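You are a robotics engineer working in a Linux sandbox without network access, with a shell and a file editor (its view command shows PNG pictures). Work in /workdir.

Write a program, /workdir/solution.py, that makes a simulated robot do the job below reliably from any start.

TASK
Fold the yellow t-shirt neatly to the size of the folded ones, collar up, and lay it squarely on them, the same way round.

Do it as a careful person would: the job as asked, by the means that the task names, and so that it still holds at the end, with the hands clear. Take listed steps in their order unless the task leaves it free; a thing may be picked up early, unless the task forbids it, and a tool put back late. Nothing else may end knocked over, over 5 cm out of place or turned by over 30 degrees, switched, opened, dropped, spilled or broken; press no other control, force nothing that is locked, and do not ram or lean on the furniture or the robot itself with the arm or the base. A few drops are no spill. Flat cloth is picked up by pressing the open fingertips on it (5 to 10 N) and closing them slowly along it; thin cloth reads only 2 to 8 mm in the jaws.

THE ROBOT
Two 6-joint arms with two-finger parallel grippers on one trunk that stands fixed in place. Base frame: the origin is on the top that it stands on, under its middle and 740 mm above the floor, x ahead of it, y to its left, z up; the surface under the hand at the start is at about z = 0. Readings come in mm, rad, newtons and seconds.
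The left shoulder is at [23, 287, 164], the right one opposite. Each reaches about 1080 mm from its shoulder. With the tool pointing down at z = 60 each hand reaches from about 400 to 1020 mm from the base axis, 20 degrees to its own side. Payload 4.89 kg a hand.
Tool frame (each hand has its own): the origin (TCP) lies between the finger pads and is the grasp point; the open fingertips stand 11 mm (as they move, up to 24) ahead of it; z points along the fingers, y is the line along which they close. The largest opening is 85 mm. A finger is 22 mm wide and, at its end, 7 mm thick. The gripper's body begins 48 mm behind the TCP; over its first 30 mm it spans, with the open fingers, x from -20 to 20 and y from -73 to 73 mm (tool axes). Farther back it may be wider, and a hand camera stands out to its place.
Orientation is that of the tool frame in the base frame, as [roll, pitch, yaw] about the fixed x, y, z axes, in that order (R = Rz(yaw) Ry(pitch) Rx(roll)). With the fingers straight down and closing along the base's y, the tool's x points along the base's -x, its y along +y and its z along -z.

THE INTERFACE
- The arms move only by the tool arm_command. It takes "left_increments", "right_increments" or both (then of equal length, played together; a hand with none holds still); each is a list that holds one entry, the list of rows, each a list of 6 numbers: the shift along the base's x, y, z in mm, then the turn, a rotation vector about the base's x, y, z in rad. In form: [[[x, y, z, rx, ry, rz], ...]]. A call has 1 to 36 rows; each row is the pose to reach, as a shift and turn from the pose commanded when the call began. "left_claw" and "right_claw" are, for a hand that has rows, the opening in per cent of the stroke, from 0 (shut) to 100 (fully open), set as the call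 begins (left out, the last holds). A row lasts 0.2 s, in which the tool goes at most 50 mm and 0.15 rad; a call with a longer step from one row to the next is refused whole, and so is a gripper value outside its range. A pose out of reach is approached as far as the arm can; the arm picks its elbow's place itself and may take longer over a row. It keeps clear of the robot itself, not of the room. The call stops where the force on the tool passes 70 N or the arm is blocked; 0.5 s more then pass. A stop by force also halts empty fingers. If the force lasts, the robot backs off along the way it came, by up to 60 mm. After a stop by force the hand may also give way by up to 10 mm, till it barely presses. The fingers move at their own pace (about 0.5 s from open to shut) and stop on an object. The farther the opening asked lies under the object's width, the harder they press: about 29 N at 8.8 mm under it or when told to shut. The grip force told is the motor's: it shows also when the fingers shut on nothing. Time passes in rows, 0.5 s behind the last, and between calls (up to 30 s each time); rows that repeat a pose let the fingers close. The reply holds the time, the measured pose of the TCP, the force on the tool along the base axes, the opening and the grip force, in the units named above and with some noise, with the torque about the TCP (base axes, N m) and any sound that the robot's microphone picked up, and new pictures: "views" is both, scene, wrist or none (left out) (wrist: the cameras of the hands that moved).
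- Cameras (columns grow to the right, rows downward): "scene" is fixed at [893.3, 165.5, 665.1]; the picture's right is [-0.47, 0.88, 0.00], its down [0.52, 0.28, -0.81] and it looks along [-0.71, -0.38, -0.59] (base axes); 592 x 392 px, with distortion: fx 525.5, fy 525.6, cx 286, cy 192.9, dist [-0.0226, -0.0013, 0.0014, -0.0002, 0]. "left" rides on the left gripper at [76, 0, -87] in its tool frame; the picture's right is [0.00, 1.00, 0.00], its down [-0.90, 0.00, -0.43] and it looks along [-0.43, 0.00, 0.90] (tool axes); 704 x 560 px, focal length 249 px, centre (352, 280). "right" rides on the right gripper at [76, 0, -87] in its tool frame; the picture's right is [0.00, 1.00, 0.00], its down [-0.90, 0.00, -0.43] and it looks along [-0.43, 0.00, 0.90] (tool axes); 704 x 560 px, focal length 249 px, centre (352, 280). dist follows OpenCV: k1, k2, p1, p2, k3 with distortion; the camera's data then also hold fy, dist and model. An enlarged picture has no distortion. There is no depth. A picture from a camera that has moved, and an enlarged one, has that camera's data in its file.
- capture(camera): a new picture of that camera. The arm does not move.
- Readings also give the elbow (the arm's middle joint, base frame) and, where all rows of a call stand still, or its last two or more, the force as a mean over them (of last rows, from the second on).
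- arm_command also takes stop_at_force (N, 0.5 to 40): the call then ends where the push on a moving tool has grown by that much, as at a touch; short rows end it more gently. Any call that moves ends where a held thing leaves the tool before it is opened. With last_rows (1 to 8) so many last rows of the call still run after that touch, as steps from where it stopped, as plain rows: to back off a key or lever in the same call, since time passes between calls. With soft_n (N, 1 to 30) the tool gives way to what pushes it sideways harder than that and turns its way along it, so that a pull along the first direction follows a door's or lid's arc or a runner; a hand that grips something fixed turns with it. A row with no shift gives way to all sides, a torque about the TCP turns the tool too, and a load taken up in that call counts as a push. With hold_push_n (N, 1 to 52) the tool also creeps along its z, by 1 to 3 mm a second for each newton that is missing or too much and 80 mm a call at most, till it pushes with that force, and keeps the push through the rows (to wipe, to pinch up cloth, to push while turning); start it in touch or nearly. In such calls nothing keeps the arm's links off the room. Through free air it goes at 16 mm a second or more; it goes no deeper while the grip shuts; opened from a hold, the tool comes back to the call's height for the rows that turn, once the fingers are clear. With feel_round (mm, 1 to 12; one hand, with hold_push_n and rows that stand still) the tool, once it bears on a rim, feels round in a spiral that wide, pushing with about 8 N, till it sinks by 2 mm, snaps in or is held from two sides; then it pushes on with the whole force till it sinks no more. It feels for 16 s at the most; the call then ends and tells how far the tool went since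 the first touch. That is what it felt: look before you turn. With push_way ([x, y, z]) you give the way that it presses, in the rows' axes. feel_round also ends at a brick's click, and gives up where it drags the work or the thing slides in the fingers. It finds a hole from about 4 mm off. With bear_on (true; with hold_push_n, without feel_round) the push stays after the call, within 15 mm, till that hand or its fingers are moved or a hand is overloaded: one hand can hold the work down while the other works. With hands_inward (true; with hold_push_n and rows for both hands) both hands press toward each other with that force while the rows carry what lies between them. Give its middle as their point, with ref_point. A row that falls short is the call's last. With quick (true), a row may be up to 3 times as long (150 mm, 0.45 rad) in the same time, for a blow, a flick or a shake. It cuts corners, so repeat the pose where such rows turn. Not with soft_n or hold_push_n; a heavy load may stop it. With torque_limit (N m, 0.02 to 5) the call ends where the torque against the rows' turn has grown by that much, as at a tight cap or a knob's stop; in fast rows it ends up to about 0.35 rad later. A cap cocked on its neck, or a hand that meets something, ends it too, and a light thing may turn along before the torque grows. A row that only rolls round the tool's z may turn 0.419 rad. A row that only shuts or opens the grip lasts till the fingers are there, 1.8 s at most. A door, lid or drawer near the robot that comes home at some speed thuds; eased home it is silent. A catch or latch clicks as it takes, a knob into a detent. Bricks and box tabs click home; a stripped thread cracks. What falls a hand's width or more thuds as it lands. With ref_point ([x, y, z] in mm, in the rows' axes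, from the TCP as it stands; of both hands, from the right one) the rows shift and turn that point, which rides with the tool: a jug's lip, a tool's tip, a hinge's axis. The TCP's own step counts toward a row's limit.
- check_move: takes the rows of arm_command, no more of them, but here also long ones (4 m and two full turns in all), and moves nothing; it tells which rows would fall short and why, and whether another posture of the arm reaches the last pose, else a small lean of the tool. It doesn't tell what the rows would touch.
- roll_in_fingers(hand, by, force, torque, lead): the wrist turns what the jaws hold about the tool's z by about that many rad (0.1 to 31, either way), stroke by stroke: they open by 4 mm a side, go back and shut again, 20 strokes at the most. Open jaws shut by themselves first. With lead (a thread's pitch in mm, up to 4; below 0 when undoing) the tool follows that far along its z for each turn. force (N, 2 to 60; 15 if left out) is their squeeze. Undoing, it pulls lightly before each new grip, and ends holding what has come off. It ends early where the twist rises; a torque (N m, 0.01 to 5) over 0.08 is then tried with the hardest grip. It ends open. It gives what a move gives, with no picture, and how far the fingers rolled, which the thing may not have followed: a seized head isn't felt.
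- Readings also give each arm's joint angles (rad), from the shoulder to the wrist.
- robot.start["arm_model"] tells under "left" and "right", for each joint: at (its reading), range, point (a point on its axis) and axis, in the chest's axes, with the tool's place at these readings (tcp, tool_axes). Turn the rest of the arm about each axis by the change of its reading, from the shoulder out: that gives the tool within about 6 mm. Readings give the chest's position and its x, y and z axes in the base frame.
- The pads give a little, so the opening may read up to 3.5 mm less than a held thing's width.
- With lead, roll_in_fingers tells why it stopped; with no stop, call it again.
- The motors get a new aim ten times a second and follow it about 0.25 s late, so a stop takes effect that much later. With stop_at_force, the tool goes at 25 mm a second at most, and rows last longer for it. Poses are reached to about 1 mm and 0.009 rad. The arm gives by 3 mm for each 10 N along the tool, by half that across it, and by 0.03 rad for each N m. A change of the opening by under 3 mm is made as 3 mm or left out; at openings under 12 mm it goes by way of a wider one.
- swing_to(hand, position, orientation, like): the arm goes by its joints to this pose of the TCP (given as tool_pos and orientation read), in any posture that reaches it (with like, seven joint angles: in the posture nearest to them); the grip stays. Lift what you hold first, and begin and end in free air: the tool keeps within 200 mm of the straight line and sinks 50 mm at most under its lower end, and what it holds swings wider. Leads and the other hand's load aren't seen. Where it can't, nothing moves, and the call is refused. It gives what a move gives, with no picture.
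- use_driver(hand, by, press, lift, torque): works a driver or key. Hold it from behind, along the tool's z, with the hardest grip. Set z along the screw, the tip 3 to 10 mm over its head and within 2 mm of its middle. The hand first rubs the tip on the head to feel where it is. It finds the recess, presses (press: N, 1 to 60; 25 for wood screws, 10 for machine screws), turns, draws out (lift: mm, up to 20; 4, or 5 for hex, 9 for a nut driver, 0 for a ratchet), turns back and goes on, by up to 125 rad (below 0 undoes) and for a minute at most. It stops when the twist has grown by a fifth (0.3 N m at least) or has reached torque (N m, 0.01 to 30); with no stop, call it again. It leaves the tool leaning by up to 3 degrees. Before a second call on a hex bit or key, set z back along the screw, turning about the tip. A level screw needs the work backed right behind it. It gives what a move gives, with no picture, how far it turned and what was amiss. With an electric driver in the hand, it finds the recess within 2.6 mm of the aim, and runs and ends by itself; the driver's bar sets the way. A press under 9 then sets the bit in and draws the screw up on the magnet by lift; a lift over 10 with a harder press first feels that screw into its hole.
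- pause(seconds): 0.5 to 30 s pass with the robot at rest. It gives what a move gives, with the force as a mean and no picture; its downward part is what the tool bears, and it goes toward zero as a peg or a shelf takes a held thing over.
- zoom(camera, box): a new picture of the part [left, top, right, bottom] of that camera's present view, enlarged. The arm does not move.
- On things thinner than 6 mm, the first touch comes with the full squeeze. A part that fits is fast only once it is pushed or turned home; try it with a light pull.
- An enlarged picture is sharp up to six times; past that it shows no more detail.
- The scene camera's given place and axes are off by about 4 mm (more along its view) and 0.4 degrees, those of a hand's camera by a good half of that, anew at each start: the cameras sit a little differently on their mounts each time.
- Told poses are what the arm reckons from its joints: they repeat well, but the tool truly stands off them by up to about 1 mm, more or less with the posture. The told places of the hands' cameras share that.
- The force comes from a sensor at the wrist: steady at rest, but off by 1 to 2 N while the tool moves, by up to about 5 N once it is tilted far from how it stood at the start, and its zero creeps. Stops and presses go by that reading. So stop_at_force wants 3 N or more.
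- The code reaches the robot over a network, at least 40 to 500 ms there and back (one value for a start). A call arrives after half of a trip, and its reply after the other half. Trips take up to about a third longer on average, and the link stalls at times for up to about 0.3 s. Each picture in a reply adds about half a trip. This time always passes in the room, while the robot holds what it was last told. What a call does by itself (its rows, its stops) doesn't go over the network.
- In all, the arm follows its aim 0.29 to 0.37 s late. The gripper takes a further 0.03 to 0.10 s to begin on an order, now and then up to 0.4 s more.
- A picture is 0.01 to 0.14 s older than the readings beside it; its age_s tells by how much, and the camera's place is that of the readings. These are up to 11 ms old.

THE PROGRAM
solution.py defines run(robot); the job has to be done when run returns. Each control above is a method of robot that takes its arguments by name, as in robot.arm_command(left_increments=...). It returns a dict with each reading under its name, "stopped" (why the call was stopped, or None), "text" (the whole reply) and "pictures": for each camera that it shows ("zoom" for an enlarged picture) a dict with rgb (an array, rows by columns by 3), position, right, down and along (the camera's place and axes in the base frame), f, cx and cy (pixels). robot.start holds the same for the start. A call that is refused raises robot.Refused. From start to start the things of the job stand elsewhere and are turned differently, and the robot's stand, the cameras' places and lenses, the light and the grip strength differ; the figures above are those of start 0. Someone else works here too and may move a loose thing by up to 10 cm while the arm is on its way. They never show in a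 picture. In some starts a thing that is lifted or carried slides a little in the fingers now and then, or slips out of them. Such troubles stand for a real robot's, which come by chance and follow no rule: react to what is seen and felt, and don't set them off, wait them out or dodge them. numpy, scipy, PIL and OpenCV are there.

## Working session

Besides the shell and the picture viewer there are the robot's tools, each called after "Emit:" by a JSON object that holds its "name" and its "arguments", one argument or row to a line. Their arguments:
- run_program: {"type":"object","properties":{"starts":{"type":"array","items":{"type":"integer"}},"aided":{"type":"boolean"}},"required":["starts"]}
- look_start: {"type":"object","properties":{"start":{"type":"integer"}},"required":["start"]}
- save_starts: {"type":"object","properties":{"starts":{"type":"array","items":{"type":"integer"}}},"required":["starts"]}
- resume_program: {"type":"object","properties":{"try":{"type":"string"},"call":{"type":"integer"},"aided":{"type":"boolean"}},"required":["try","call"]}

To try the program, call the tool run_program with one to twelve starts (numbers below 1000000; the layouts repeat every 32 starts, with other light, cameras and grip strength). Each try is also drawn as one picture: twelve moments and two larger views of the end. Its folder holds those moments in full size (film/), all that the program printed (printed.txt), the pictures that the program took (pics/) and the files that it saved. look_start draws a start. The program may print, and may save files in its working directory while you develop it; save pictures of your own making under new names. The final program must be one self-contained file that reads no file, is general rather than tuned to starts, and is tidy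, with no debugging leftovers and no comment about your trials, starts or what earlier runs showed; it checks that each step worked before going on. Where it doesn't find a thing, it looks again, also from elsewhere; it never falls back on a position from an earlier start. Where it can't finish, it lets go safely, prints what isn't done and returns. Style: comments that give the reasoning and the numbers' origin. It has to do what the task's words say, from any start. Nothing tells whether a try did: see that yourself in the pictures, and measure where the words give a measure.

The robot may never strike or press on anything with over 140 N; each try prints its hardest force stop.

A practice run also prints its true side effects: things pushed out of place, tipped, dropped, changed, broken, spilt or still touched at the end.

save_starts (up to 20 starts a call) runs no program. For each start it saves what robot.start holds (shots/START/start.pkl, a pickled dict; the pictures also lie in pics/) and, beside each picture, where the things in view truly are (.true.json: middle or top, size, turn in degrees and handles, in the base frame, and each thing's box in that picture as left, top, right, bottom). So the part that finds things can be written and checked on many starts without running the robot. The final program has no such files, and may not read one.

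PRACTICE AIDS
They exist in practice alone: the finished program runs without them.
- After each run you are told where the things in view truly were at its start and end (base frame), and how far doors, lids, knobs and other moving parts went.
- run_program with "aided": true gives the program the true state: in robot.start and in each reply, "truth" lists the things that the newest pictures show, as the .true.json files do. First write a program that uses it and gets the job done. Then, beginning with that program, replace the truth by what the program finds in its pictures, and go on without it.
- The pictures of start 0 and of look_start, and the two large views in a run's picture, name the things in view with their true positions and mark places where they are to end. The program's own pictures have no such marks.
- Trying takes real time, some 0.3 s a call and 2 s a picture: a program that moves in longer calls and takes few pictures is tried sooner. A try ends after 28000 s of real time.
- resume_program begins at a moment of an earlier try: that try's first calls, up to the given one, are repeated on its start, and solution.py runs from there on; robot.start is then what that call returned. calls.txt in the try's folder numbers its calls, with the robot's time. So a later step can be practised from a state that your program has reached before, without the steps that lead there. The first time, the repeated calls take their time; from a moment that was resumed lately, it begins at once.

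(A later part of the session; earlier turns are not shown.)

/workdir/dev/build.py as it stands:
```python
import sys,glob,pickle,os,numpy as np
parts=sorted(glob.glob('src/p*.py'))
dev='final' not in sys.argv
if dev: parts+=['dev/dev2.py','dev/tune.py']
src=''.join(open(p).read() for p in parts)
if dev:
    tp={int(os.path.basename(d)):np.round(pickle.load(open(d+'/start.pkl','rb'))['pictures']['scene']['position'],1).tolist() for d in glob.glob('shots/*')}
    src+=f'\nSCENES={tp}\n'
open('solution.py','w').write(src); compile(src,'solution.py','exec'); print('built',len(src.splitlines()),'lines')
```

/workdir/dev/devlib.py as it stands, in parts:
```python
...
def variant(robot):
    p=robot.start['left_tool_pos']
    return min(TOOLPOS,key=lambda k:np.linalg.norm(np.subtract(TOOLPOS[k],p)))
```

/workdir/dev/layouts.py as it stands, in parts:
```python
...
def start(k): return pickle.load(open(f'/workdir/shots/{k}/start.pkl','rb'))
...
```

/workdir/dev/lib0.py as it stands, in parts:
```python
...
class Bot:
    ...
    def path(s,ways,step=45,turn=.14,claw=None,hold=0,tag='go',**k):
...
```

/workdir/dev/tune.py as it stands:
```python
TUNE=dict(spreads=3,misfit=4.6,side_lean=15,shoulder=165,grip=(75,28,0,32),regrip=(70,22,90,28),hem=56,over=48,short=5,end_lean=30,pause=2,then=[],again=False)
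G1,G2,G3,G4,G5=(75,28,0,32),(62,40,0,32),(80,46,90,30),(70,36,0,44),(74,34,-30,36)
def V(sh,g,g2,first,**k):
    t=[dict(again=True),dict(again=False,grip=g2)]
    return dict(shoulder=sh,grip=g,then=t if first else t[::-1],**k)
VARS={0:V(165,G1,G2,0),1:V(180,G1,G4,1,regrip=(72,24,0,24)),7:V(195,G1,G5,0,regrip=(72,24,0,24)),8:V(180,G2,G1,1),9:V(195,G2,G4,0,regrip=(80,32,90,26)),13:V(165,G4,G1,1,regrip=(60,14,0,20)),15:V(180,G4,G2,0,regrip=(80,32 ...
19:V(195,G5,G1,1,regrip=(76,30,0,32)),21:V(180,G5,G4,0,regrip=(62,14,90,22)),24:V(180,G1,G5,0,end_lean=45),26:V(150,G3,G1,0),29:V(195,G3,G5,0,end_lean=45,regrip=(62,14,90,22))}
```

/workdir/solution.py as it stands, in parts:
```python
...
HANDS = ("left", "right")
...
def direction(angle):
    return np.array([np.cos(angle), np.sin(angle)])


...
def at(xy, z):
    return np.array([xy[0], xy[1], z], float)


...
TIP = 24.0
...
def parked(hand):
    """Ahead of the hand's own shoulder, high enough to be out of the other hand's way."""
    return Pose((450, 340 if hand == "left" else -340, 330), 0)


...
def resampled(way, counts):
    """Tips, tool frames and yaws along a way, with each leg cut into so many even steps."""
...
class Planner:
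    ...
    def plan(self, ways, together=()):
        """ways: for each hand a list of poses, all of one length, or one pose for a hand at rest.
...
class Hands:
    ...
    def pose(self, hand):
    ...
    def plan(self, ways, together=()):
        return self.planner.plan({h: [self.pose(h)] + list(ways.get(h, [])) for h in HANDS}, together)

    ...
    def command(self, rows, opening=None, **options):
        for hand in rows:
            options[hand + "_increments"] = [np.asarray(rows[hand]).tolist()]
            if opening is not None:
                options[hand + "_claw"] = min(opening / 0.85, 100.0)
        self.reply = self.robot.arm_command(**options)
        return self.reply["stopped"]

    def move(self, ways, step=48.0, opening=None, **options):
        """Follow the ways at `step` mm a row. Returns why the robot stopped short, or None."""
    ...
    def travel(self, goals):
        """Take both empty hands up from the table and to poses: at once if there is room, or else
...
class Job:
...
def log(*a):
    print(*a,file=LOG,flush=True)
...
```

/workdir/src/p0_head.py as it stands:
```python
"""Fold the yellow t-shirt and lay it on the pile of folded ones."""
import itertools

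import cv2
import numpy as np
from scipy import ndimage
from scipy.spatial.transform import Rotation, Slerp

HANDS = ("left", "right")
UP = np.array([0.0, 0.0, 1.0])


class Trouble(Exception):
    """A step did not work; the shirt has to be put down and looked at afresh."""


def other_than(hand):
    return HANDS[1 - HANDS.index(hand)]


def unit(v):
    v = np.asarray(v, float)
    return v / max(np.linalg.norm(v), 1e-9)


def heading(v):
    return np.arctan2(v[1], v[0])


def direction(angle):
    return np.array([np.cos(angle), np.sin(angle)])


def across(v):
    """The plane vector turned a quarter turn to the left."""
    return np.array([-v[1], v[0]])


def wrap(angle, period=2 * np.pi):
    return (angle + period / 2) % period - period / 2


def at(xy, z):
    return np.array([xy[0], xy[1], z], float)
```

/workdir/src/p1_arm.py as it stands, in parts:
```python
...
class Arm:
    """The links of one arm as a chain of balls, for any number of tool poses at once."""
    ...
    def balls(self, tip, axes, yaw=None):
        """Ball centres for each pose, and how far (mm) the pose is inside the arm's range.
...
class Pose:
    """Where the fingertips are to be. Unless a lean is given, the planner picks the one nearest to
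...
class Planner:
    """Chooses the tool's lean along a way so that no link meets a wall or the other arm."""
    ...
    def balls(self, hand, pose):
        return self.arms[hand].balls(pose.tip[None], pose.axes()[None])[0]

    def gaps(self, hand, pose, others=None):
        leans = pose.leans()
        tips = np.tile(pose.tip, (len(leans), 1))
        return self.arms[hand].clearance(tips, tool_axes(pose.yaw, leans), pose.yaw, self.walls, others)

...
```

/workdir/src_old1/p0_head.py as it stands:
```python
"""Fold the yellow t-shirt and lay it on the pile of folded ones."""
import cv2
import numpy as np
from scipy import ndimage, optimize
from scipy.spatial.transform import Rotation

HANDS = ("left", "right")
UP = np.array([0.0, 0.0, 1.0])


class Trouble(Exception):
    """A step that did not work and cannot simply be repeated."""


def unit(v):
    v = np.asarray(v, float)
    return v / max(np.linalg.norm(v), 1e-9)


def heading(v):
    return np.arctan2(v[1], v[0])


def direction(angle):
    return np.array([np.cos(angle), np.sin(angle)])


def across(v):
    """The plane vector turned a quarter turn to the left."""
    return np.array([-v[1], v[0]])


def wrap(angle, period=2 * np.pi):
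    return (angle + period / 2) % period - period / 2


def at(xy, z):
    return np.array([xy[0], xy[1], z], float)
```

View /workdir/tmp/a.png

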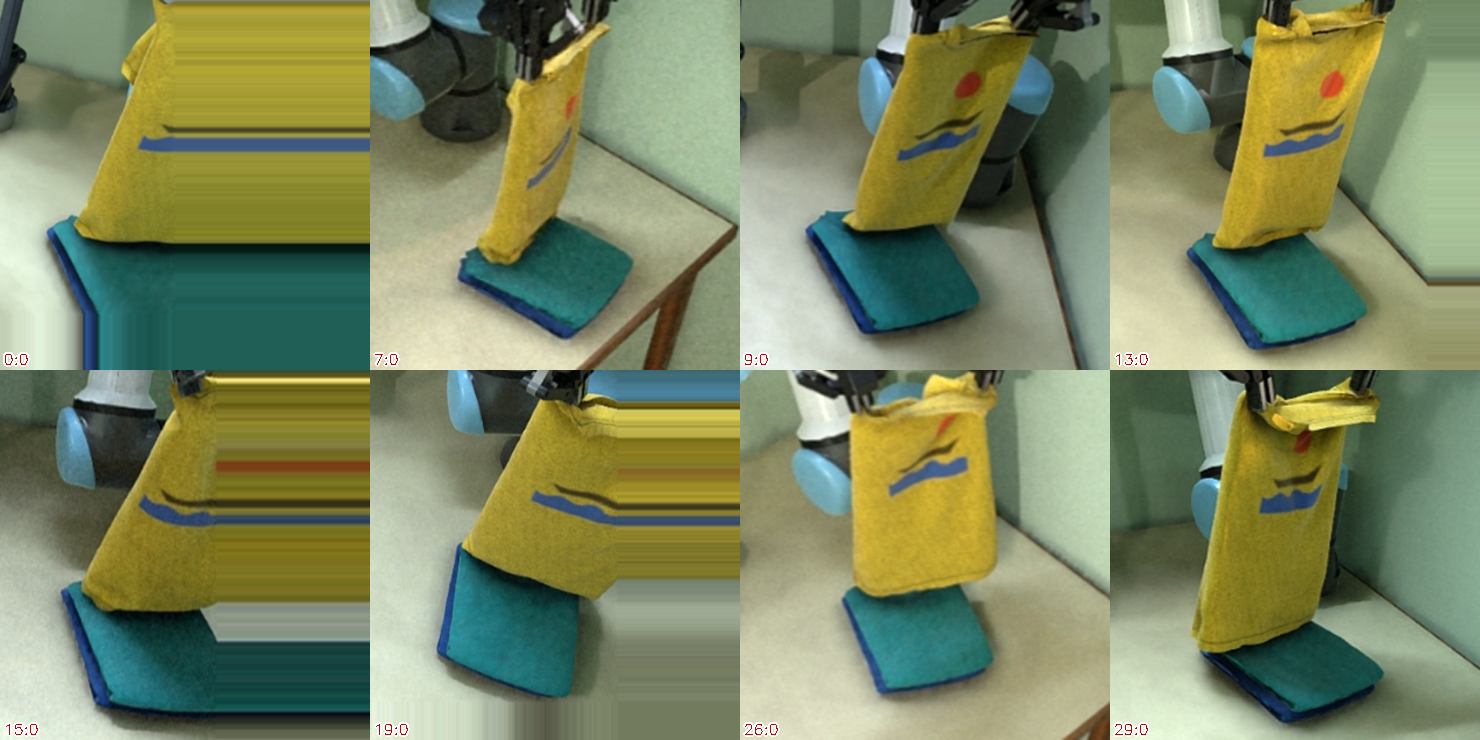

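```bash
cd /workdir && grep -A14 "@ spread area=106880" runs/017_start1/log.txt | cut -c1-260; for k in 0 7 8 9 13 15 19 21 26 29; do echo -n "$k: "; grep "stop_at_force': 3" runs/017_start$k/log.txt | python3 -c "
import sys,re,numpy as np
for l in sys.stdin:
    p=[np.array(eval(x)) for x in re.findall(r'[lr] (\[.*?\])',l)]; print(round(np.linalg.norm(p[0]-p[1])),'touch' if 'touch' in l or 'stopped' in l else '-',end='; ')
print()"; done; python3 dev/mont.py 017 1,24,8,21 1,4,5 w=250 half=290 cols=6
```

```text
@ spread area=106880.0 misfit=4.7 print=0.0 at=[430, 1] angle=218.9 cpu=7
@ tips tips=[[98, -236], [496, -236], [398, 48], [184, 118]] high=[0, 0, 0, 0] pair=(1, 3) cpu=7
@ ends cost=0.0 twists=[0, 0] cpu=7
@ lay cost=0.6 angle=90.0 at=[295, -263] cpu=8
  #24 arm_ 12r {'claw': 35} real 5/434 t 61.6 | l [190, 104, 64] F[0, 0, 0] o29.6 | r [484, -228, 64] F[0, 0, 0] o29.6 
  #25 arm_ 7r {} real 19/452 t 63.8 | l [191, 104, 27] F[0, 0, 1] o29.6 | r [484, -228, 28] F[0, 0, 3] o29.6 
  #26 arm_ 1r {'hold_push_n': 7, 'claw': 0} real 97/549 t 69.6 | l [191, 104, 26] F[0, -1, 6] o2.4 | r [484, -228, 28] F[-2, 0, 7] o4.0 
  #27 arm_ 29r {} real 88/637 t 76.2 | l [514, 129, 388] F[0, 0, -1] o2.4 | r [82, 76, 388] F[0, 0, 0] o3.5 stopped in row 29 (left hand): the arm was blocked (arm near the other arm); the commanded pose is now the measured one
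@ trouble why=a move went wrong: stopped in row 29 (left hand): the arm was blocked (arm near the other arm); the commanded pose is now the measured one cpu=8
@ noroom -7 {'left': ([514, 128, 364], -84, [0, 0]), 'right': ([79, 78, 365], -84, [5, 6])} -> {'left': [([492, 63, 364], -84, None), ([469, -2, 60], -84, None)], 'right': [([57, 13, 365], -84, None), ([35, -52, 60], -84, None)]}
  #28 arm_ 1r {'claw': 47} real 23/661 t 77.7 | l [514, 129, 388] F[0, 0, 0] o40.3 | r [82, 76, 388] F[0, 0, 0] o40.3 
  #29 arm_ 16r {'claw': 47} real 13/674 t 81.9 | l [450, 340, 354] F[0, 0, 0] o40.3 | r [318, -27, 524] F[0, -1, 0] o40.3 
  #30 zoom 0r {'camera': 'right'} real 2/676 t None 
  #31 arm_ 11r {'claw': 47} real 4/680 t 85.4 | l [322, 110, 524] F[0, 0, 0] o40.3 | r [450, -340, 354] F[0, 0, 0] o40.3 
  #32 zoom 0r {'camera': 'left'} real 1/681 t None 
0: 382 touch; 344 -; 
7: 387 touch; 408 -; 
8: 390 touch; 367 -; 376 -; 
9: 390 touch; 405 -; 
13: 398 touch; 349 -; 
15: 386 touch; 377 -; 
19: 379 touch; 402 -; 
21: 383 touch; 378 -; 378 touch; 
26: 389 touch; 296 touch; 
29: 397 touch; 406 -; 
```

View /workdir/tmp/a.png

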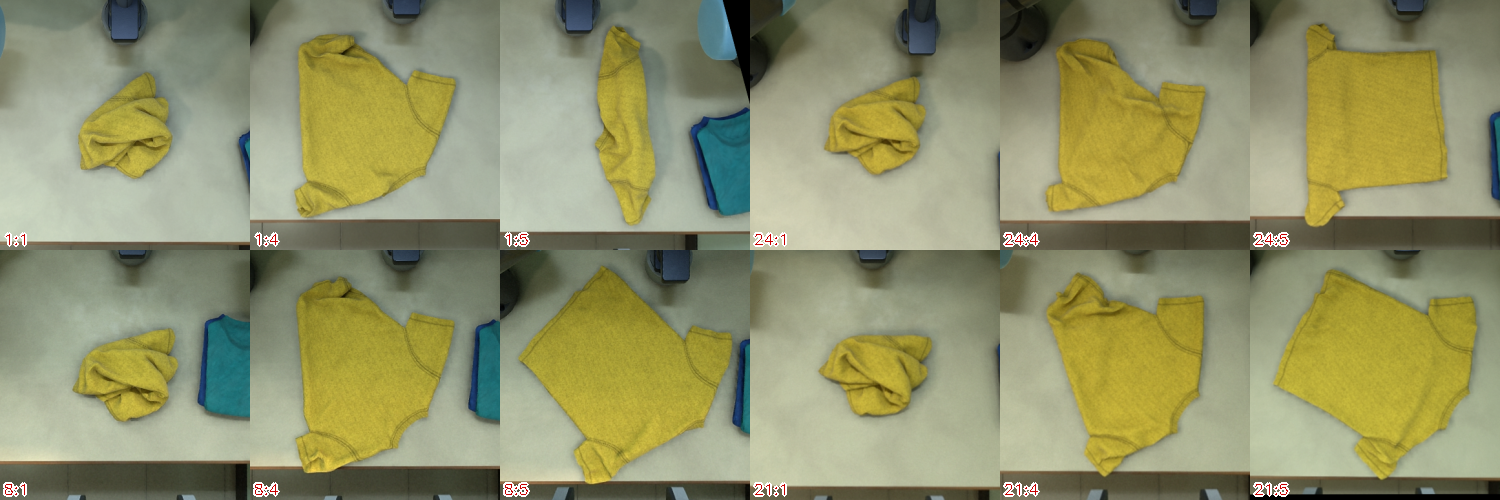

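```bash
cd /workdir && cat > dev/m2.py <<'E'
import sys; sys.path.insert(0,'dev')
import layouts as LY
exec(open('src/p0_head.py').read()+open('src/p1_arm.py').read())
pl=Planner(LY.start(1),np.array([[-220,-900],[2000,575.]]))
def show(L,Rr):
    a=pl.balls('left',L)[0]; b=pl.balls('right',Rr)[0]
    D=np.linalg.norm(a[:,None]-b,axis=2)-Arm.RADII[:,None]-Arm.RADII
    for f in np.argsort(D.ravel())[:5]:
        i,j=np.unravel_index(f,D.shape); print(Arm.NAMES[i],Arm.NAMES[j],round(D[i,j]),a[i].round(),b[j].round())
show(Pose((514,128,364),np.radians(-84),np.zeros(2)),Pose((79,78,365),np.radians(-84),np.radians([5,6])))
print(pl.gaps('right',Pose((79,78,365),np.radians(-84),np.radians([5,6]))))
E
python3 dev/m2.py; grep -h "blocked" runs/*/log.txt | cut -c1-200 | grep -v "^@" | tail
```

```text
upper camera 65 [ 40. 281. 482.] [ 84. 143. 487.]
upper camera 73 [ 45. 280. 545.] [ 84. 143. 487.]
elbow camera 74 [ 44. 267. 587.] [ 84. 143. 487.]
upper camera 83 [ 35. 283. 418.] [ 84. 143. 487.]
elbow tool 111 [ 44. 267. 587.] [ 97.  63. 539.]
[66.69163501]
  #8 arm_com 20r {'left_claw': 58.8, 'right_claw': 58.8} real 13/319 t 21.7 | l [245, 376, 92] F[-0.2, 0.4, 0.2] o49.8 | r [240, -36, 92] F[-0.2, -0.1, 0.2] o50.5 stopped in row 4 (left hand): the arm
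  #8 arm_com 20r {'left_claw': 58.8, 'right_claw': 58.8} real 9/375 t 26.5 | l [246, 378, 98] F[0.0, -0.2, 0.0] o50.4 | r [240, -39, 95] F[0.2, -0.1, -0.1] o50.1 stopped in row 4 (left hand): the arm 
  #8 arm_com 20r {'left_claw': 58.8, 'right_claw': 58.8} real 10/370 t 27.5 | l [247, 375, 102] F[0.1, 0.2, 0.1] o50.0 | r [239, -36, 100] F[0.7, 0.1, -0.5] o49.6 stopped in row 4 (left hand): the arm
  #8 arm_com 20r {'left_claw': 58.8, 'right_claw': 58.8} real 12/381 t 26.0 | l [245, 377, 105] F[-1.0, -0.3, 0.8] o50.0 | r [240, -38, 104] F[-0.4, 0.4, 0.2] o50.0 stopped in row 4 (left hand): the a
  #8 arm_com 20r {'left_claw': 58.8, 'right_claw': 58.8} real 13/278 t 20.8 | l [246, 378, 105] F[-0.5, 0.0, 0.5] o49.9 | r [240, -38, 103] F[-0.2, -0.4, 1.0] o50.3 stopped in row 4 (left hand): the a
  #8 arm_com 20r {'left_claw': 58.8, 'right_claw': 58.8} real 10/362 t 27.7 | l [246, 377, 107] F[0.2, -0.5, 0.4] o50.5 | r [240, -38, 106] F[-0.1, -0.2, 0.1] o50.0 stopped in row 4 (left hand): the a
  #59 arm_ 23r {'claw': 47} real 3/1235 t 151.8 | l [192, 17, 399] F[1, -1, 2] o40.3 | r [432, -323, 338] F[-1, 0, 2] o40.0 stopped in row 3 (left hand): the arm was blocked (upper arm on something ou
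  #27 arm_ 29r {} real 88/637 t 76.2 | l [514, 129, 388] F[0, 0, -1] o2.4 | r [82, 76, 388] F[0, 0, 0] o3.5 stopped in row 29 (left hand): the arm was blocked (arm near the other arm); the commanded p
  #64 arm_ 8r {'stop_at_force': 5} real 17/1392 t 164.3 | l [240, 331, 101] F[-2, -1, 0] o27.5 | r [171, 208, 105] F[0, 0, 0] o27.5 stopped in row 4 (left hand): the arm was blocked (arm near the othe
```

```bash
cd /workdir && cat dev/e7.py; grep -l "near the other" runs/017*/log.txt; cat > dev/e8.py <<'E'
def run(robot):
    import json
    job=Job(robot); H=job.hands
    H.planner.walls[:]=[[-220,-900],[2000,520]]
    rng=np.random.default_rng(int(abs(robot.start['left_tool_pos'][0])*10))
    out=[]
    def rows_to(goals,n):
        R={}
        for h,g in goals.items():
            tips,axes,_=resampled([H.pose(h),g],[n]); t=tips-TIP*axes[:,:,2]
            R[h]=np.c_[t[1:]-t[0],Rotation.from_matrix(axes[1:]@axes[0].T).as_rotvec()]
        return R
    def gap(P):
        a,b=(H.planner.balls(h,P[h])[0] for h in HANDS)
        D=np.linalg.norm(a[:,None]-b,axis=2)-Arm.RADII[:,None]-Arm.RADII
        i,j=np.unravel_index(D.argmin(),D.shape); return D.min(),Arm.NAMES[i],Arm.NAMES[j]
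    done=0
    for _ in range(4000):
        if done>=14: break
        mid=np.array([rng.uniform(150,420),rng.uniform(-150,400),rng.uniform(150,420)]); b=rng.uniform(-1.7,1.7)
        d=at(direction(b+np.pi/2),0); span=rng.choice([150,150,400])
        A={h:Pose(mid+s*span/2*d,b+rng.choice([0,1,-1,2])*np.pi/2,rng.normal(0,.25,2)) for h,s in zip(HANDS,(1,-1))}
        mv=at(direction(rng.uniform(0,6.3)),0)*60*(span>200)
        B={h:Pose(A[h].tip+mv-s*25*d,A[h].yaw,A[h].lean) for h,s in zip(HANDS,(1,-1))}
        if not(35<gap(A)[0]<60 and gap(B)[0]<0): continue
        if min(H.planner.gaps(h,P[h])[0] for P in (A,B) for h in HANDS)<18: continue
        try:
            H.travel({h:parked(h) for h in HANDS})
            if H.plan({h:[A[h]] for h in HANDS}).gap<15: continue
            if H.move({h:[A[h]] for h in HANDS}): log('blocked on way',gap({h:H.pose(h) for h in HANDS})); continue
        except Trouble: continue
        R=rows_to(B,20); P0={h:H.pose(h) for h in HANDS}
        c=robot.check_move(left_increments=[R['left'].tolist()],right_increments=[R['right'].tolist()])
        st=H.command(R); P={h:H.pose(h) for h in HANDS}
        log('CHECK',c['text'][:300].replace('\n',' ')); log('REAL',(st or '')[:90],gap(P))
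        log('DATA',json.dumps([bool(st)]+[[*P[h].tip,P[h].yaw,*P[h].lean] for h in HANDS]))
        H.command(rows_to(P0,4)); done+=1
E
python3 dev/build.py; cat dev/e8.py >> solution.py
```

```text
def run(robot):
    k=min(SCENES,key=lambda k:np.linalg.norm(np.subtract(SCENES[k],robot.start['pictures']['scene']['position'])))
    R=Spy(robot); H=Hands(R,np.array([[-220,-900],[2000,525 if k==29 else 632.]]))
    rad=np.radians
    if k==29:
        H.travel({'left':parked('left'),'right':Pose((378,-148,500),0)})
        F=Frame((510,-34),rad(208.9))
        gs=[Grip(F.place(uv),F.angle+np.pi/2,8) for uv in ((196,138),(135,406))]
        ways={h:[Pose(p.tip,y,p.lean) for p in g.approach()[:2]] for h,g,y in zip(HANDS,gs,(rad(29),rad(209)))}
        p=H.plan(ways); log('gap',p.gap,[(np.round(q.tip),round(np.degrees(q.yaw)),np.degrees(q.lean).round()) for q in p.ways['right']])
        rows={}
        for h,w in p.ways.items():
            a=w[0]; rows[h+'_increments']=[[np.r_[(q.tip-TIP*q.axes()[:,2])-(a.tip-TIP*a.axes()[:,2]),Rotation.from_matrix(q.axes()@a.axes().T).as_rotvec()].tolist() for q in w[1:]]]
        r=robot.check_move(**rows); log('CHECK',{a:b for a,b in r.items()})
        H.move(p.part(0)); log(H.reply['text']); log(H.pose('right').tip,np.degrees(H.pose('right').yaw),np.degrees(H.pose('right').lean))
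        H.move({'right':[Pose((378,-148,500),0)]}); log(H.reply['text'])
    else:
        H.travel({'left':parked('left'),'right':parked('right')})
        H.move({'left':[Pose((94,-231,124),rad(-31))]}); log(H.reply['text'])
        p=H.plan({'left':[Pose((376,347,500),0)]}); log('gap',p.gap,[(np.round(q.tip),round(np.degrees(q.yaw)),np.degrees(q.lean).round()) for q in p.ways['left']])
        H.move(p.part(0)); log(H.reply['text']); log(H.pose('left').tip,np.degrees(H.pose('left').yaw),np.degrees(H.pose('left').lean))
runs/017_start1/log.txt
runs/017_start26/log.txt
built 1342 lines
```

Emit:
{"name": "run_program", "arguments": {
  "starts": [2,3,5,10,14,16,18,20]
}}

```text
start 2: the program ran to its end; ended at 231 s after 70 calls; force stops 0; side effects: none; picture: runs/018_start2/film.png
truly, at the start (base frame, mm): yellow t-shirt middle [324.0, 113.0, 26.0], its own corners (two of the hem, then the upper outer ends) [[308.0, 123.0, 1.0], [331.0, 60.0, 1.0], [345.0, 20.0, 5.0], [273.0, 198.0, 1.0]], the middle of its top edge [303.0, 0.0, 1.0], 24% lying open; folded teal t-shirt middle [298.0, 342.0, 31.0], turned 60.0 degrees; folded blue t-shirt middle [290.0, 339.0, 10.0], turned 57.0 degrees
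truly, at the end (base frame, mm): yellow t-shirt middle [324.0, 113.0, 26.0], its own corners (two of the hem, then the upper outer ends) [[308.0, 123.0, 1.0], [331.0, 60.0, 1.0], [345.0, 20.0, 5.0], [273.0, 198.0, 1.0]], the middle of its top edge [303.0, 0.0, 1.0], 24% lying open; folded teal t-shirt middle [298.0, 342.0, 31.0], turned 60.0 degrees; folded blue t-shirt middle [290.0, 339.0, 10.0], turned 57.0 degrees

start 3: the program ran to its end; ended at 116 s after 35 calls; force stops 0; side effects: none; picture: runs/018_start3/film.png
truly, at the start (base frame, mm): yellow t-shirt middle [270.0, 99.0, 26.0], its own corners (two of the hem, then the upper outer ends) [[254.0, 111.0, 1.0], [271.0, 46.0, 1.0], [282.0, 5.0, 5.0], [227.0, 189.0, 1.0]], the middle of its top edge [238.0, -11.0, 1.0], 24% lying open; folded teal t-shirt middle [274.0, 549.0, 31.0], turned 87.0 degrees; folded blue t-shirt middle [264.0, 549.0, 10.0], turned 85.0 degrees
truly, at the end (base frame, mm): yellow t-shirt middle [270.0, 99.0, 26.0], its own corners (two of the hem, then the upper outer ends) [[254.0, 111.0, 1.0], [271.0, 46.0, 1.0], [282.0, 5.0, 5.0], [227.0, 189.0, 1.0]], the middle of its top edge [238.0, -11.0, 1.0], 24% lying open; folded teal t-shirt middle [274.0, 549.0, 31.0], turned 87.0 degrees; folded blue t-shirt middle [264.0, 549.0, 10.0], turned 85.0 degrees

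start 5: the program ran to its end; ended at 223 s after 70 calls; force stops 0; side effects: none; picture: runs/018_start5/film.png
truly, at the start (base frame, mm): yellow t-shirt middle [253.0, 236.0, 26.0], its own corners (two of the hem, then the upper outer ends) [[234.0, 238.0, 1.0], [282.0, 191.0, 1.0], [312.0, 161.0, 5.0], [170.0, 290.0, 1.0]], the middle of its top edge [282.0, 125.0, 1.0], 24% lying open; folded teal t-shirt middle [285.0, 553.0, 31.0], turned 99.0 degrees; folded blue t-shirt middle [274.0, 542.0, 10.0], turned 96.0 degrees
truly, at the end (base frame, mm): yellow t-shirt middle [253.0, 236.0, 26.0], its own corners (two of the hem, then the upper outer ends) [[234.0, 238.0, 1.0], [282.0, 191.0, 1.0], [312.0, 161.0, 5.0], [170.0, 290.0, 1.0]], the middle of its top edge [282.0, 125.0, 1.0], 24% lying open

start 10: the program ran to its end; ended at 65 s after 20 calls; force stops 0; side effects: none; picture: runs/018_start10/film.png
truly, at the start (base frame, mm): yellow t-shirt middle [306.0, 118.0, 26.0], its own corners (two of the hem, then the upper outer ends) [[290.0, 128.0, 1.0], [312.0, 65.0, 1.0], [327.0, 25.0, 5.0], [255.0, 203.0, 1.0]], the middle of its top edge [284.0, 5.0, 1.0], 24% lying open; folded teal t-shirt middle [323.0, 428.0, 31.0], turned 61.0 degrees; folded blue t-shirt middle [315.0, 425.0, 10.0], turned 58.0 degrees
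truly, at the end (base frame, mm): yellow t-shirt middle [306.0, 118.0, 26.0], its own corners (two of the hem, then the upper outer ends) [[290.0, 128.0, 1.0], [312.0, 65.0, 1.0], [327.0, 25.0, 5.0], [255.0, 203.0, 1.0]], the middle of its top edge [284.0, 5.0, 1.0], 24% lying open; folded teal t-shirt middle [323.0, 428.0, 31.0], turned 61.0 degrees; folded blue t-shirt middle [315.0, 425.0, 10.0], turned 58.0 degrees

start 14: the program ran to its end; ended at 228 s after 71 calls; force stops 0; side effects: none; picture: runs/018_start14/film.png
truly, at the start (base frame, mm): yellow t-shirt middle [189.0, 26.0, 26.0], its own corners (two of the hem, then the upper outer ends) [[170.0, 30.0, 1.0], [212.0, -22.0, 1.0], [238.0, -55.0, 5.0], [114.0, 90.0, 1.0]], the middle of its top edge [204.0, -88.0, 1.0], 24% lying open; folded teal t-shirt middle [307.0, 479.0, 31.0], turned 101.0 degrees; folded blue t-shirt middle [297.0, 467.0, 10.0], turned 99.0 degrees
truly, at the end (base frame, mm): yellow t-shirt middle [189.0, 26.0, 26.0], its own corners (two of the hem, then the upper outer ends) [[170.0, 30.0, 1.0], [212.0, -22.0, 1.0], [238.0, -55.0, 5.0], [114.0, 90.0, 1.0]], the middle of its top edge [204.0, -88.0, 1.0], 24% lying open

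start 16: the program ran to its end; ended at 220 s after 65 calls; force stops 0; side effects: none; picture: runs/018_start16/film.png
truly, at the start (base frame, mm): yellow t-shirt middle [277.0, 262.0, 26.0], its own corners (two of the hem, then the upper outer ends) [[263.0, 275.0, 1.0], [272.0, 208.0, 1.0], [278.0, 167.0, 5.0], [245.0, 355.0, 1.0]], the middle of its top edge [232.0, 156.0, 1.0], 24% lying open; folded teal t-shirt middle [313.0, 523.0, 31.0], turned 61.0 degrees; folded blue t-shirt middle [304.0, 520.0, 10.0], turned 58.0 degrees
truly, at the end (base frame, mm): yellow t-shirt middle [277.0, 262.0, 26.0], its own corners (two of the hem, then the upper outer ends) [[263.0, 275.0, 1.0], [272.0, 208.0, 1.0], [278.0, 167.0, 5.0], [245.0, 355.0, 1.0]], the middle of its top edge [232.0, 156.0, 1.0], 24% lying open

start 18: the program ran to its end; ended at 240 s after 70 calls; force stops 0; side effects: none; picture: runs/018_start18/film.png
truly, at the start (base frame, mm): yellow t-shirt middle [296.0, 27.0, 26.0], its own corners (two of the hem, then the upper outer ends) [[277.0, 25.0, 1.0], [332.0, -13.0, 1.0], [366.0, -37.0, 5.0], [205.0, 67.0, 1.0]], the middle of its top edge [343.0, -78.0, 1.0], 24% lying open; folded teal t-shirt middle [321.0, 408.0, 31.0], turned 108.0 degrees
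truly, at the end (base frame, mm): yellow t-shirt middle [296.0, 27.0, 26.0], its own corners (two of the hem, then the upper outer ends) [[277.0, 25.0, 1.0], [332.0, -13.0, 1.0], [366.0, -37.0, 5.0], [205.0, 67.0, 1.0]], the middle of its top edge [343.0, -78.0, 1.0], 24% lying open

start 20: the program ran to its end; ended at 0 s after 0 calls; force stops 0; side effects: none; picture: runs/018_start20/film.png
truly, at the start (base frame, mm): yellow t-shirt middle [195.0, 136.0, 26.0], its own corners (two of the hem, then the upper outer ends) [[176.0, 136.0, 1.0], [230.0, 95.0, 1.0], [263.0, 70.0, 5.0], [106.0, 179.0, 1.0]], the middle of its top edge [239.0, 29.0, 1.0], 24% lying open; folded teal t-shirt middle [244.0, 601.0, 31.0], turned 94.0 degrees; folded blue t-shirt middle [232.0, 595.0, 10.0], turned 91.0 degrees
truly, at the end (base frame, mm): yellow t-shirt middle [195.0, 136.0, 26.0], its own corners (two of the hem, then the upper outer ends) [[176.0, 136.0, 1.0], [230.0, 95.0, 1.0], [263.0, 70.0, 5.0], [106.0, 179.0, 1.0]], the middle of its top edge [239.0, 29.0, 1.0], 24% lying open; folded teal t-shirt middle [244.0, 601.0, 31.0], turned 94.0 degrees; folded blue t-shirt middle [232.0, 595.0, 10.0], turned 91.0 degrees
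```

```bash
cd /workdir && grep -h -E "^(CHECK|REAL|blocked)" runs/018_start2/log.txt | cut -c1-250 | head -12; cat runs/018_start*/log.txt | grep -E "^(REAL|blocked)" | sed -E 's/stopped in row ([0-9]+) \((left|right) hand\): the arm was blocked/\1/; s/; the comm.*\(np/ (np/; s/np\.(float64|str_)//g' | awk '{print}' | cut -c1-110 | sort | head -90
```

```text
CHECK every row is in reach
REAL  (np.float64(5.412245704962018), np.str_('wrist2'), np.str_('tool'))
CHECK every row is in reach
REAL  (np.float64(-5.050612139247818), np.str_('jaws'), np.str_('jaws'))
CHECK every row is in reach
REAL  (np.float64(-6.444190247680474), np.str_('jaws'), np.str_('jaws'))
CHECK every row is in reach
REAL  (np.float64(-0.5772913183504471), np.str_('jaws'), np.str_('jaws'))
CHECK every row is in reach
REAL  (np.float64(0.44062336611597885), np.str_('jaws'), np.str_('jaws'))
CHECK every row is in reach
REAL  (np.float64(-12.741981079387081), np.str_('jaws'), np.str_('jaws'))
REAL  ((-0.12012814362327617), ('tool'), ('jaws'))
REAL  ((-0.17445277506523382), ('jaws'), ('tool'))
REAL  ((-0.26440612280308784), ('jaws'), ('jaws'))
REAL  ((-0.2830548364083256), ('camera'), ('tool'))
REAL  ((-0.3882149116141349), ('jaws'), ('camera'))
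REAL  ((-0.44677122873374486), ('jaws'), ('jaws'))
REAL  ((-0.5685128113536635), ('jaws'), ('jaws'))
REAL  ((-0.5772913183504471), ('jaws'), ('jaws'))
REAL  ((-0.6343422227496376), ('jaws'), ('jaws'))
REAL  ((-0.9815008241083518), ('camera'), ('tool'))
REAL  ((-1.2961665911543392), ('camera'), ('jaws'))
REAL  ((-1.3514210629104895), ('jaws'), ('jaws'))
REAL  ((-1.4147752948604904), ('jaws'), ('jaws'))
REAL  ((-1.6423278227346927), ('jaws'), ('jaws'))
REAL  ((-1.7865486174955407), ('camera'), ('tool'))
REAL  ((-10.541612416373034), ('camera'), ('jaws'))
REAL  ((-10.857283047087058), ('jaws'), ('jaws'))
REAL  ((-11.09548057679168), ('jaws'), ('jaws'))
REAL  ((-11.763689516760685), ('jaws'), ('jaws'))
REAL  ((-12.393564591872746), ('jaws'), ('jaws'))
REAL  ((-12.741981079387081), ('jaws'), ('jaws'))
REAL  ((-2.1611208022571304), ('jaws'), ('jaws'))
REAL  ((-2.1701274348304267), ('jaws'), ('jaws'))
REAL  ((-2.7529451052981955), ('tool'), ('camera'))
REAL  ((-2.855622856906841), ('jaws'), ('jaws'))
REAL  ((-2.8584603013282646), ('camera'), ('tool'))
REAL  ((-2.9850225102406824), ('wrist2'), ('tool'))
REAL  ((-2.9881519948798854), ('jaws'), ('jaws'))
REAL  ((-3.153326173182734), ('jaws'), ('jaws'))
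REAL  ((-3.1877340861137498), ('tool'), ('camera'))
REAL  ((-3.354664476463398), ('camera'), ('tool'))
REAL  ((-3.4364220583965306), ('jaws'), ('jaws'))
REAL  ((-3.746183256722219), ('jaws'), ('jaws'))
REAL  ((-3.7747321948040806), ('camera'), ('camera'))
REAL  ((-3.8455318608558215), ('camera'), ('camera'))
REAL  ((-4.0698179027158545), ('jaws'), ('camera'))
REAL  ((-4.135686776861782), ('jaws'), ('jaws'))
REAL  ((-4.169728970331434), ('jaws'), ('tool'))
REAL  ((-4.278592930676552), ('jaws'), ('jaws'))
REAL  ((-4.289645802356233), ('jaws'), ('jaws'))
REAL  ((-4.515370910962922), ('jaws'), ('jaws'))
REAL  ((-4.555987693445367), ('camera'), ('jaws'))
REAL  ((-4.7437633617935475), ('jaws'), ('jaws'))
REAL  ((-4.943724601391331), ('jaws'), ('jaws'))
REAL  ((-5.050612139247818), ('jaws'), ('jaws'))
REAL  ((-5.118772851752922), ('wrist2'), ('tool'))
REAL  ((-5.224379640972117), ('jaws'), ('jaws'))
REAL  ((-5.652390837133666), ('camera'), ('jaws'))
REAL  ((-5.819280284802808), ('jaws'), ('jaws'))
REAL  ((-5.977573066015346), ('jaws'), ('jaws'))
REAL  ((-6.230291596455714), ('camera'), ('tool'))
REAL  ((-6.2429013588050495), ('jaws'), ('jaws'))
REAL  ((-6.3740351840771226), ('jaws'), ('jaws'))
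REAL  ((-6.444190247680474), ('jaws'), ('jaws'))
REAL  ((-6.829001210592445), ('jaws'), ('jaws'))
REAL  ((-6.976387104760612), ('jaws'), ('jaws'))
REAL  ((-7.144258597546177), ('jaws'), ('jaws'))
REAL  ((-7.9742062386150465), ('jaws'), ('jaws'))
REAL  ((-8.598352102146919), ('camera'), ('tool'))
REAL  ((-8.618672254303199), ('jaws'), ('jaws'))
REAL  ((-8.850138746203122), ('jaws'), ('jaws'))
REAL  ((-9.060300742099955), ('jaws'), ('jaws'))
REAL  ((-9.252914475939185), ('jaws'), ('jaws'))
REAL  ((-9.380816663975061), ('jaws'), ('jaws'))
REAL  ((-9.500990439447683), ('camera'), ('tool'))
REAL  ((0.0787224496834753), ('jaws'), ('jaws'))
REAL  ((0.08963846976178047), ('jaws'), ('tool'))
REAL  ((0.1882952134375131), ('jaws'), ('jaws'))
REAL  ((0.44062336611597885), ('jaws'), ('jaws'))
REAL  ((1.670307860439138), ('jaws'), ('jaws'))
REAL  ((18.358747703007054), ('upper'), ('tool'))
REAL  ((23.463059095622185), ('tool'), ('tool'))
REAL  ((3.027310952824763), ('camera'), ('tool'))
REAL  ((4.046603914405225), ('camera'), ('tool'))
REAL  ((4.604704258191759), ('camera'), ('tool'))
REAL  ((5.412245704962018), ('wrist2'), ('tool'))
REAL  ((6.999428544604243), ('tool'), ('wrist2'))
REAL  ((9.26317488499069), ('tool'), ('jaws'))
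REAL 14 (arm near the other arm) ((13.250245942322834), ('wrist1'), ('wrist2'))
REAL 20 (arm near the other arm) ((0.2916998261414392), ('wrist2'), ('tool'))
```

```bash
cd /workdir && python3 - <<'E'
s=open('dev/e8.py').read()
s=s.replace("range(4000)","range(60000)").replace("done>=14","done>=32")
i=s.index("        mid=np"); j=s.index("        if min(H.planner")
s=s[:i]+'''        A={h:Pose((rng.uniform(80,520),rng.uniform(-300,450),rng.uniform(120,420)),rng.uniform(-3,3),rng.normal(0,.3,2)) for h in HANDS}
        if not 65<gap(A)[0]<110: continue
        B={h:Pose(A[h].tip+at(direction(rng.uniform(0,6.3)),0)*60,A[h].yaw,A[h].lean) for h in HANDS}
        g=gap(B); hand=('tool','camera','jaws','fingers')
        if not -12<g[0]<3 or (g[1] in hand and g[2] in hand) or seen.get(frozenset(g[1:]),0)>=3: continue
'''+s[j:]
s=s.replace("    done=0\n","    done=0; seen={}\n").replace("done+=1","done+=1; seen[frozenset(g[1:])]=seen.get(frozenset(g[1:]),0)+1")
s=s.replace("rows_to(B,20)","rows_to(B,30)").replace("        c=robot.check_move(left_increments=[R['left'].tolist()],right_increments=[R['right'].tolist()])\n","").replace("log('CHECK',c['text'][:300].replace('\\n',' ')); ","")
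s=s.replace("return D.min(),Arm.NAMES[i],Arm.NAMES[j]","return round(float(D.min())),str(Arm.NAMES[i]),str(Arm.NAMES[j])")
open('dev/e8.py','w').write(s)
E
python3 dev/build.py; cat dev/e8.py >> solution.py; python3 -c "compile(open('/workdir/solution.py').read(),'s','exec')"
```

```text
built 1342 lines
```

Emit:
{"name": "run_program", "arguments": {
  "starts": [2,5,14]
}}

```text
start 2: the program ran to its end; ended at 231 s after 40 calls; force stops 0; side effects: none; picture: runs/019_start2/film.png
truly, at the start (base frame, mm): yellow t-shirt middle [324.0, 113.0, 26.0], its own corners (two of the hem, then the upper outer ends) [[308.0, 123.0, 1.0], [331.0, 60.0, 1.0], [345.0, 20.0, 5.0], [273.0, 198.0, 1.0]], the middle of its top edge [303.0, 0.0, 1.0], 24% lying open; folded teal t-shirt middle [298.0, 342.0, 31.0], turned 60.0 degrees; folded blue t-shirt middle [290.0, 339.0, 10.0], turned 57.0 degrees
truly, at the end (base frame, mm): yellow t-shirt middle [324.0, 113.0, 26.0], its own corners (two of the hem, then the upper outer ends) [[308.0, 123.0, 1.0], [331.0, 60.0, 1.0], [345.0, 20.0, 5.0], [273.0, 198.0, 1.0]], the middle of its top edge [303.0, 0.0, 1.0], 24% lying open

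start 5: the program ran to its end; ended at 250 s after 48 calls; force stops 0; side effects: none; picture: runs/019_start5/film.png
truly, at the start (base frame, mm): yellow t-shirt middle [253.0, 236.0, 26.0], its own corners (two of the hem, then the upper outer ends) [[234.0, 238.0, 1.0], [282.0, 191.0, 1.0], [312.0, 161.0, 5.0], [170.0, 290.0, 1.0]], the middle of its top edge [282.0, 125.0, 1.0], 24% lying open; folded teal t-shirt middle [285.0, 553.0, 31.0], turned 99.0 degrees; folded blue t-shirt middle [274.0, 542.0, 10.0], turned 96.0 degrees
truly, at the end (base frame, mm): yellow t-shirt middle [253.0, 236.0, 26.0], its own corners (two of the hem, then the upper outer ends) [[234.0, 238.0, 1.0], [282.0, 191.0, 1.0], [312.0, 161.0, 5.0], [170.0, 290.0, 1.0]], the middle of its top edge [282.0, 125.0, 1.0], 24% lying open

start 14: the program ran to its end; ended at 191 s after 36 calls; force stops 0; side effects: none; picture: runs/019_start14/film.png
truly, at the start (base frame, mm): yellow t-shirt middle [189.0, 26.0, 26.0], its own corners (two of the hem, then the upper outer ends) [[170.0, 30.0, 1.0], [212.0, -22.0, 1.0], [238.0, -55.0, 5.0], [114.0, 90.0, 1.0]], the middle of its top edge [204.0, -88.0, 1.0], 24% lying open; folded teal t-shirt middle [307.0, 479.0, 31.0], turned 101.0 degrees; folded blue t-shirt middle [297.0, 467.0, 10.0], turned 99.0 degrees
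truly, at the end (base frame, mm): yellow t-shirt middle [189.0, 26.0, 26.0], its own corners (two of the hem, then the upper outer ends) [[170.0, 30.0, 1.0], [212.0, -22.0, 1.0], [238.0, -55.0, 5.0], [114.0, 90.0, 1.0]], the middle of its top edge [204.0, -88.0, 1.0], 24% lying open
```

```bash
cd /workdir && cat runs/019_start*/log.txt | grep -E "^(REAL|blocked)" | sed -E "s/stopped in row ([0-9]+) \((left|right) hand\): the arm was blocked/\1/; s/; the comm.*\(([-0-9]+,)/ (\1/; s/'//g" | cut -c1-100 | sort
```

```text
REAL  (-11, wrist2, jaws)
REAL  (-2, wrist2, tool)
REAL  (-6, wrist2, camera)
REAL  (-7, wrist2, jaws)
REAL  (-8, camera, wrist1)
REAL  (-9, camera, wrist2)
REAL  (0, camera, upper)
REAL  (0, tool, wrist2)
REAL  (1, camera, wrist1)
REAL  (4, upper, jaws)
REAL 17 (arm near the other arm) (39, tool, shoulder)
REAL 18 (arm near the other arm) (36, tool, upper)
REAL 22 (arm near the other arm) (30, tool, elbow)
REAL 23 (arm near the other arm) (17, wrist1, jaws)
REAL 24 (arm near the other arm) (24, jaws, wrist1)
REAL 25 (arm near the other arm) (13, jaws, upper)
REAL 25 (arm near the other arm) (20, wrist2, elbow)
REAL 26 (arm near the other arm) (12, jaws, upper)
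REAL 26 (arm near the other arm) (19, elbow, tool)
REAL 26 (arm near the other arm) (19, wrist2, wrist1)
REAL 27 (arm near the other arm) (6, camera, upper)
REAL 28 (arm near the other arm) (15, tool, elbow)
REAL 28 (arm near the other arm) (4, jaws, wrist1)
REAL 28 (arm near the other arm) (9, jaws, wrist1)
REAL 29 (arm near the other arm) (-4, jaws, wrist2)
REAL 29 (arm near the other arm) (0, tool, wrist2)
REAL 29 (arm near the other arm) (11, camera, wrist1)
REAL 29 (arm near the other arm) (4, jaws, wrist1)
REAL 30 (arm near the other arm) (-2, tool, wrist2)
REAL 30 (arm near the other arm) (1, upper, tool)
REAL 30 (upper arm on the other arm) (-3, upper, tool)
```

```bash
cd /workdir && grep -h -E "@ (strip|package)" runs/015_start{4,9,15,25}/log.txt | cut -c1-120; for k in 4 9 15 25; do ls runs/015_start$k/pics/*zoom.png | wc -l; done; python3 dev/mont.py 015 4,9,15,25 7,-2 w=370 half=230 z=15 cols=4
```

```text
@ strip length=418.6 widths=[[-92, 90], [-96, 86], [-100, 85], [-103, 84]] cpu=12
@ package v=[21, 225] u=[-100, 83] cpu=15
@ strip length=422.0 widths=[[-83, 93], [-86, 89], [-89, 87], [-94, 79]] cpu=16
@ package v=[19, 237] u=[-90, 89] cpu=18
@ strip length=421.0 widths=[[-79, 88], [-85, 84], [-90, 85], [-103, 92]] cpu=15
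@ package v=[20, 229] u=[-92, 86] cpu=18
@ strip length=426.5 widths=[[-104, 89], [-105, 87], [-106, 91], [-108, 89]] cpu=11
11
11
11
9
```

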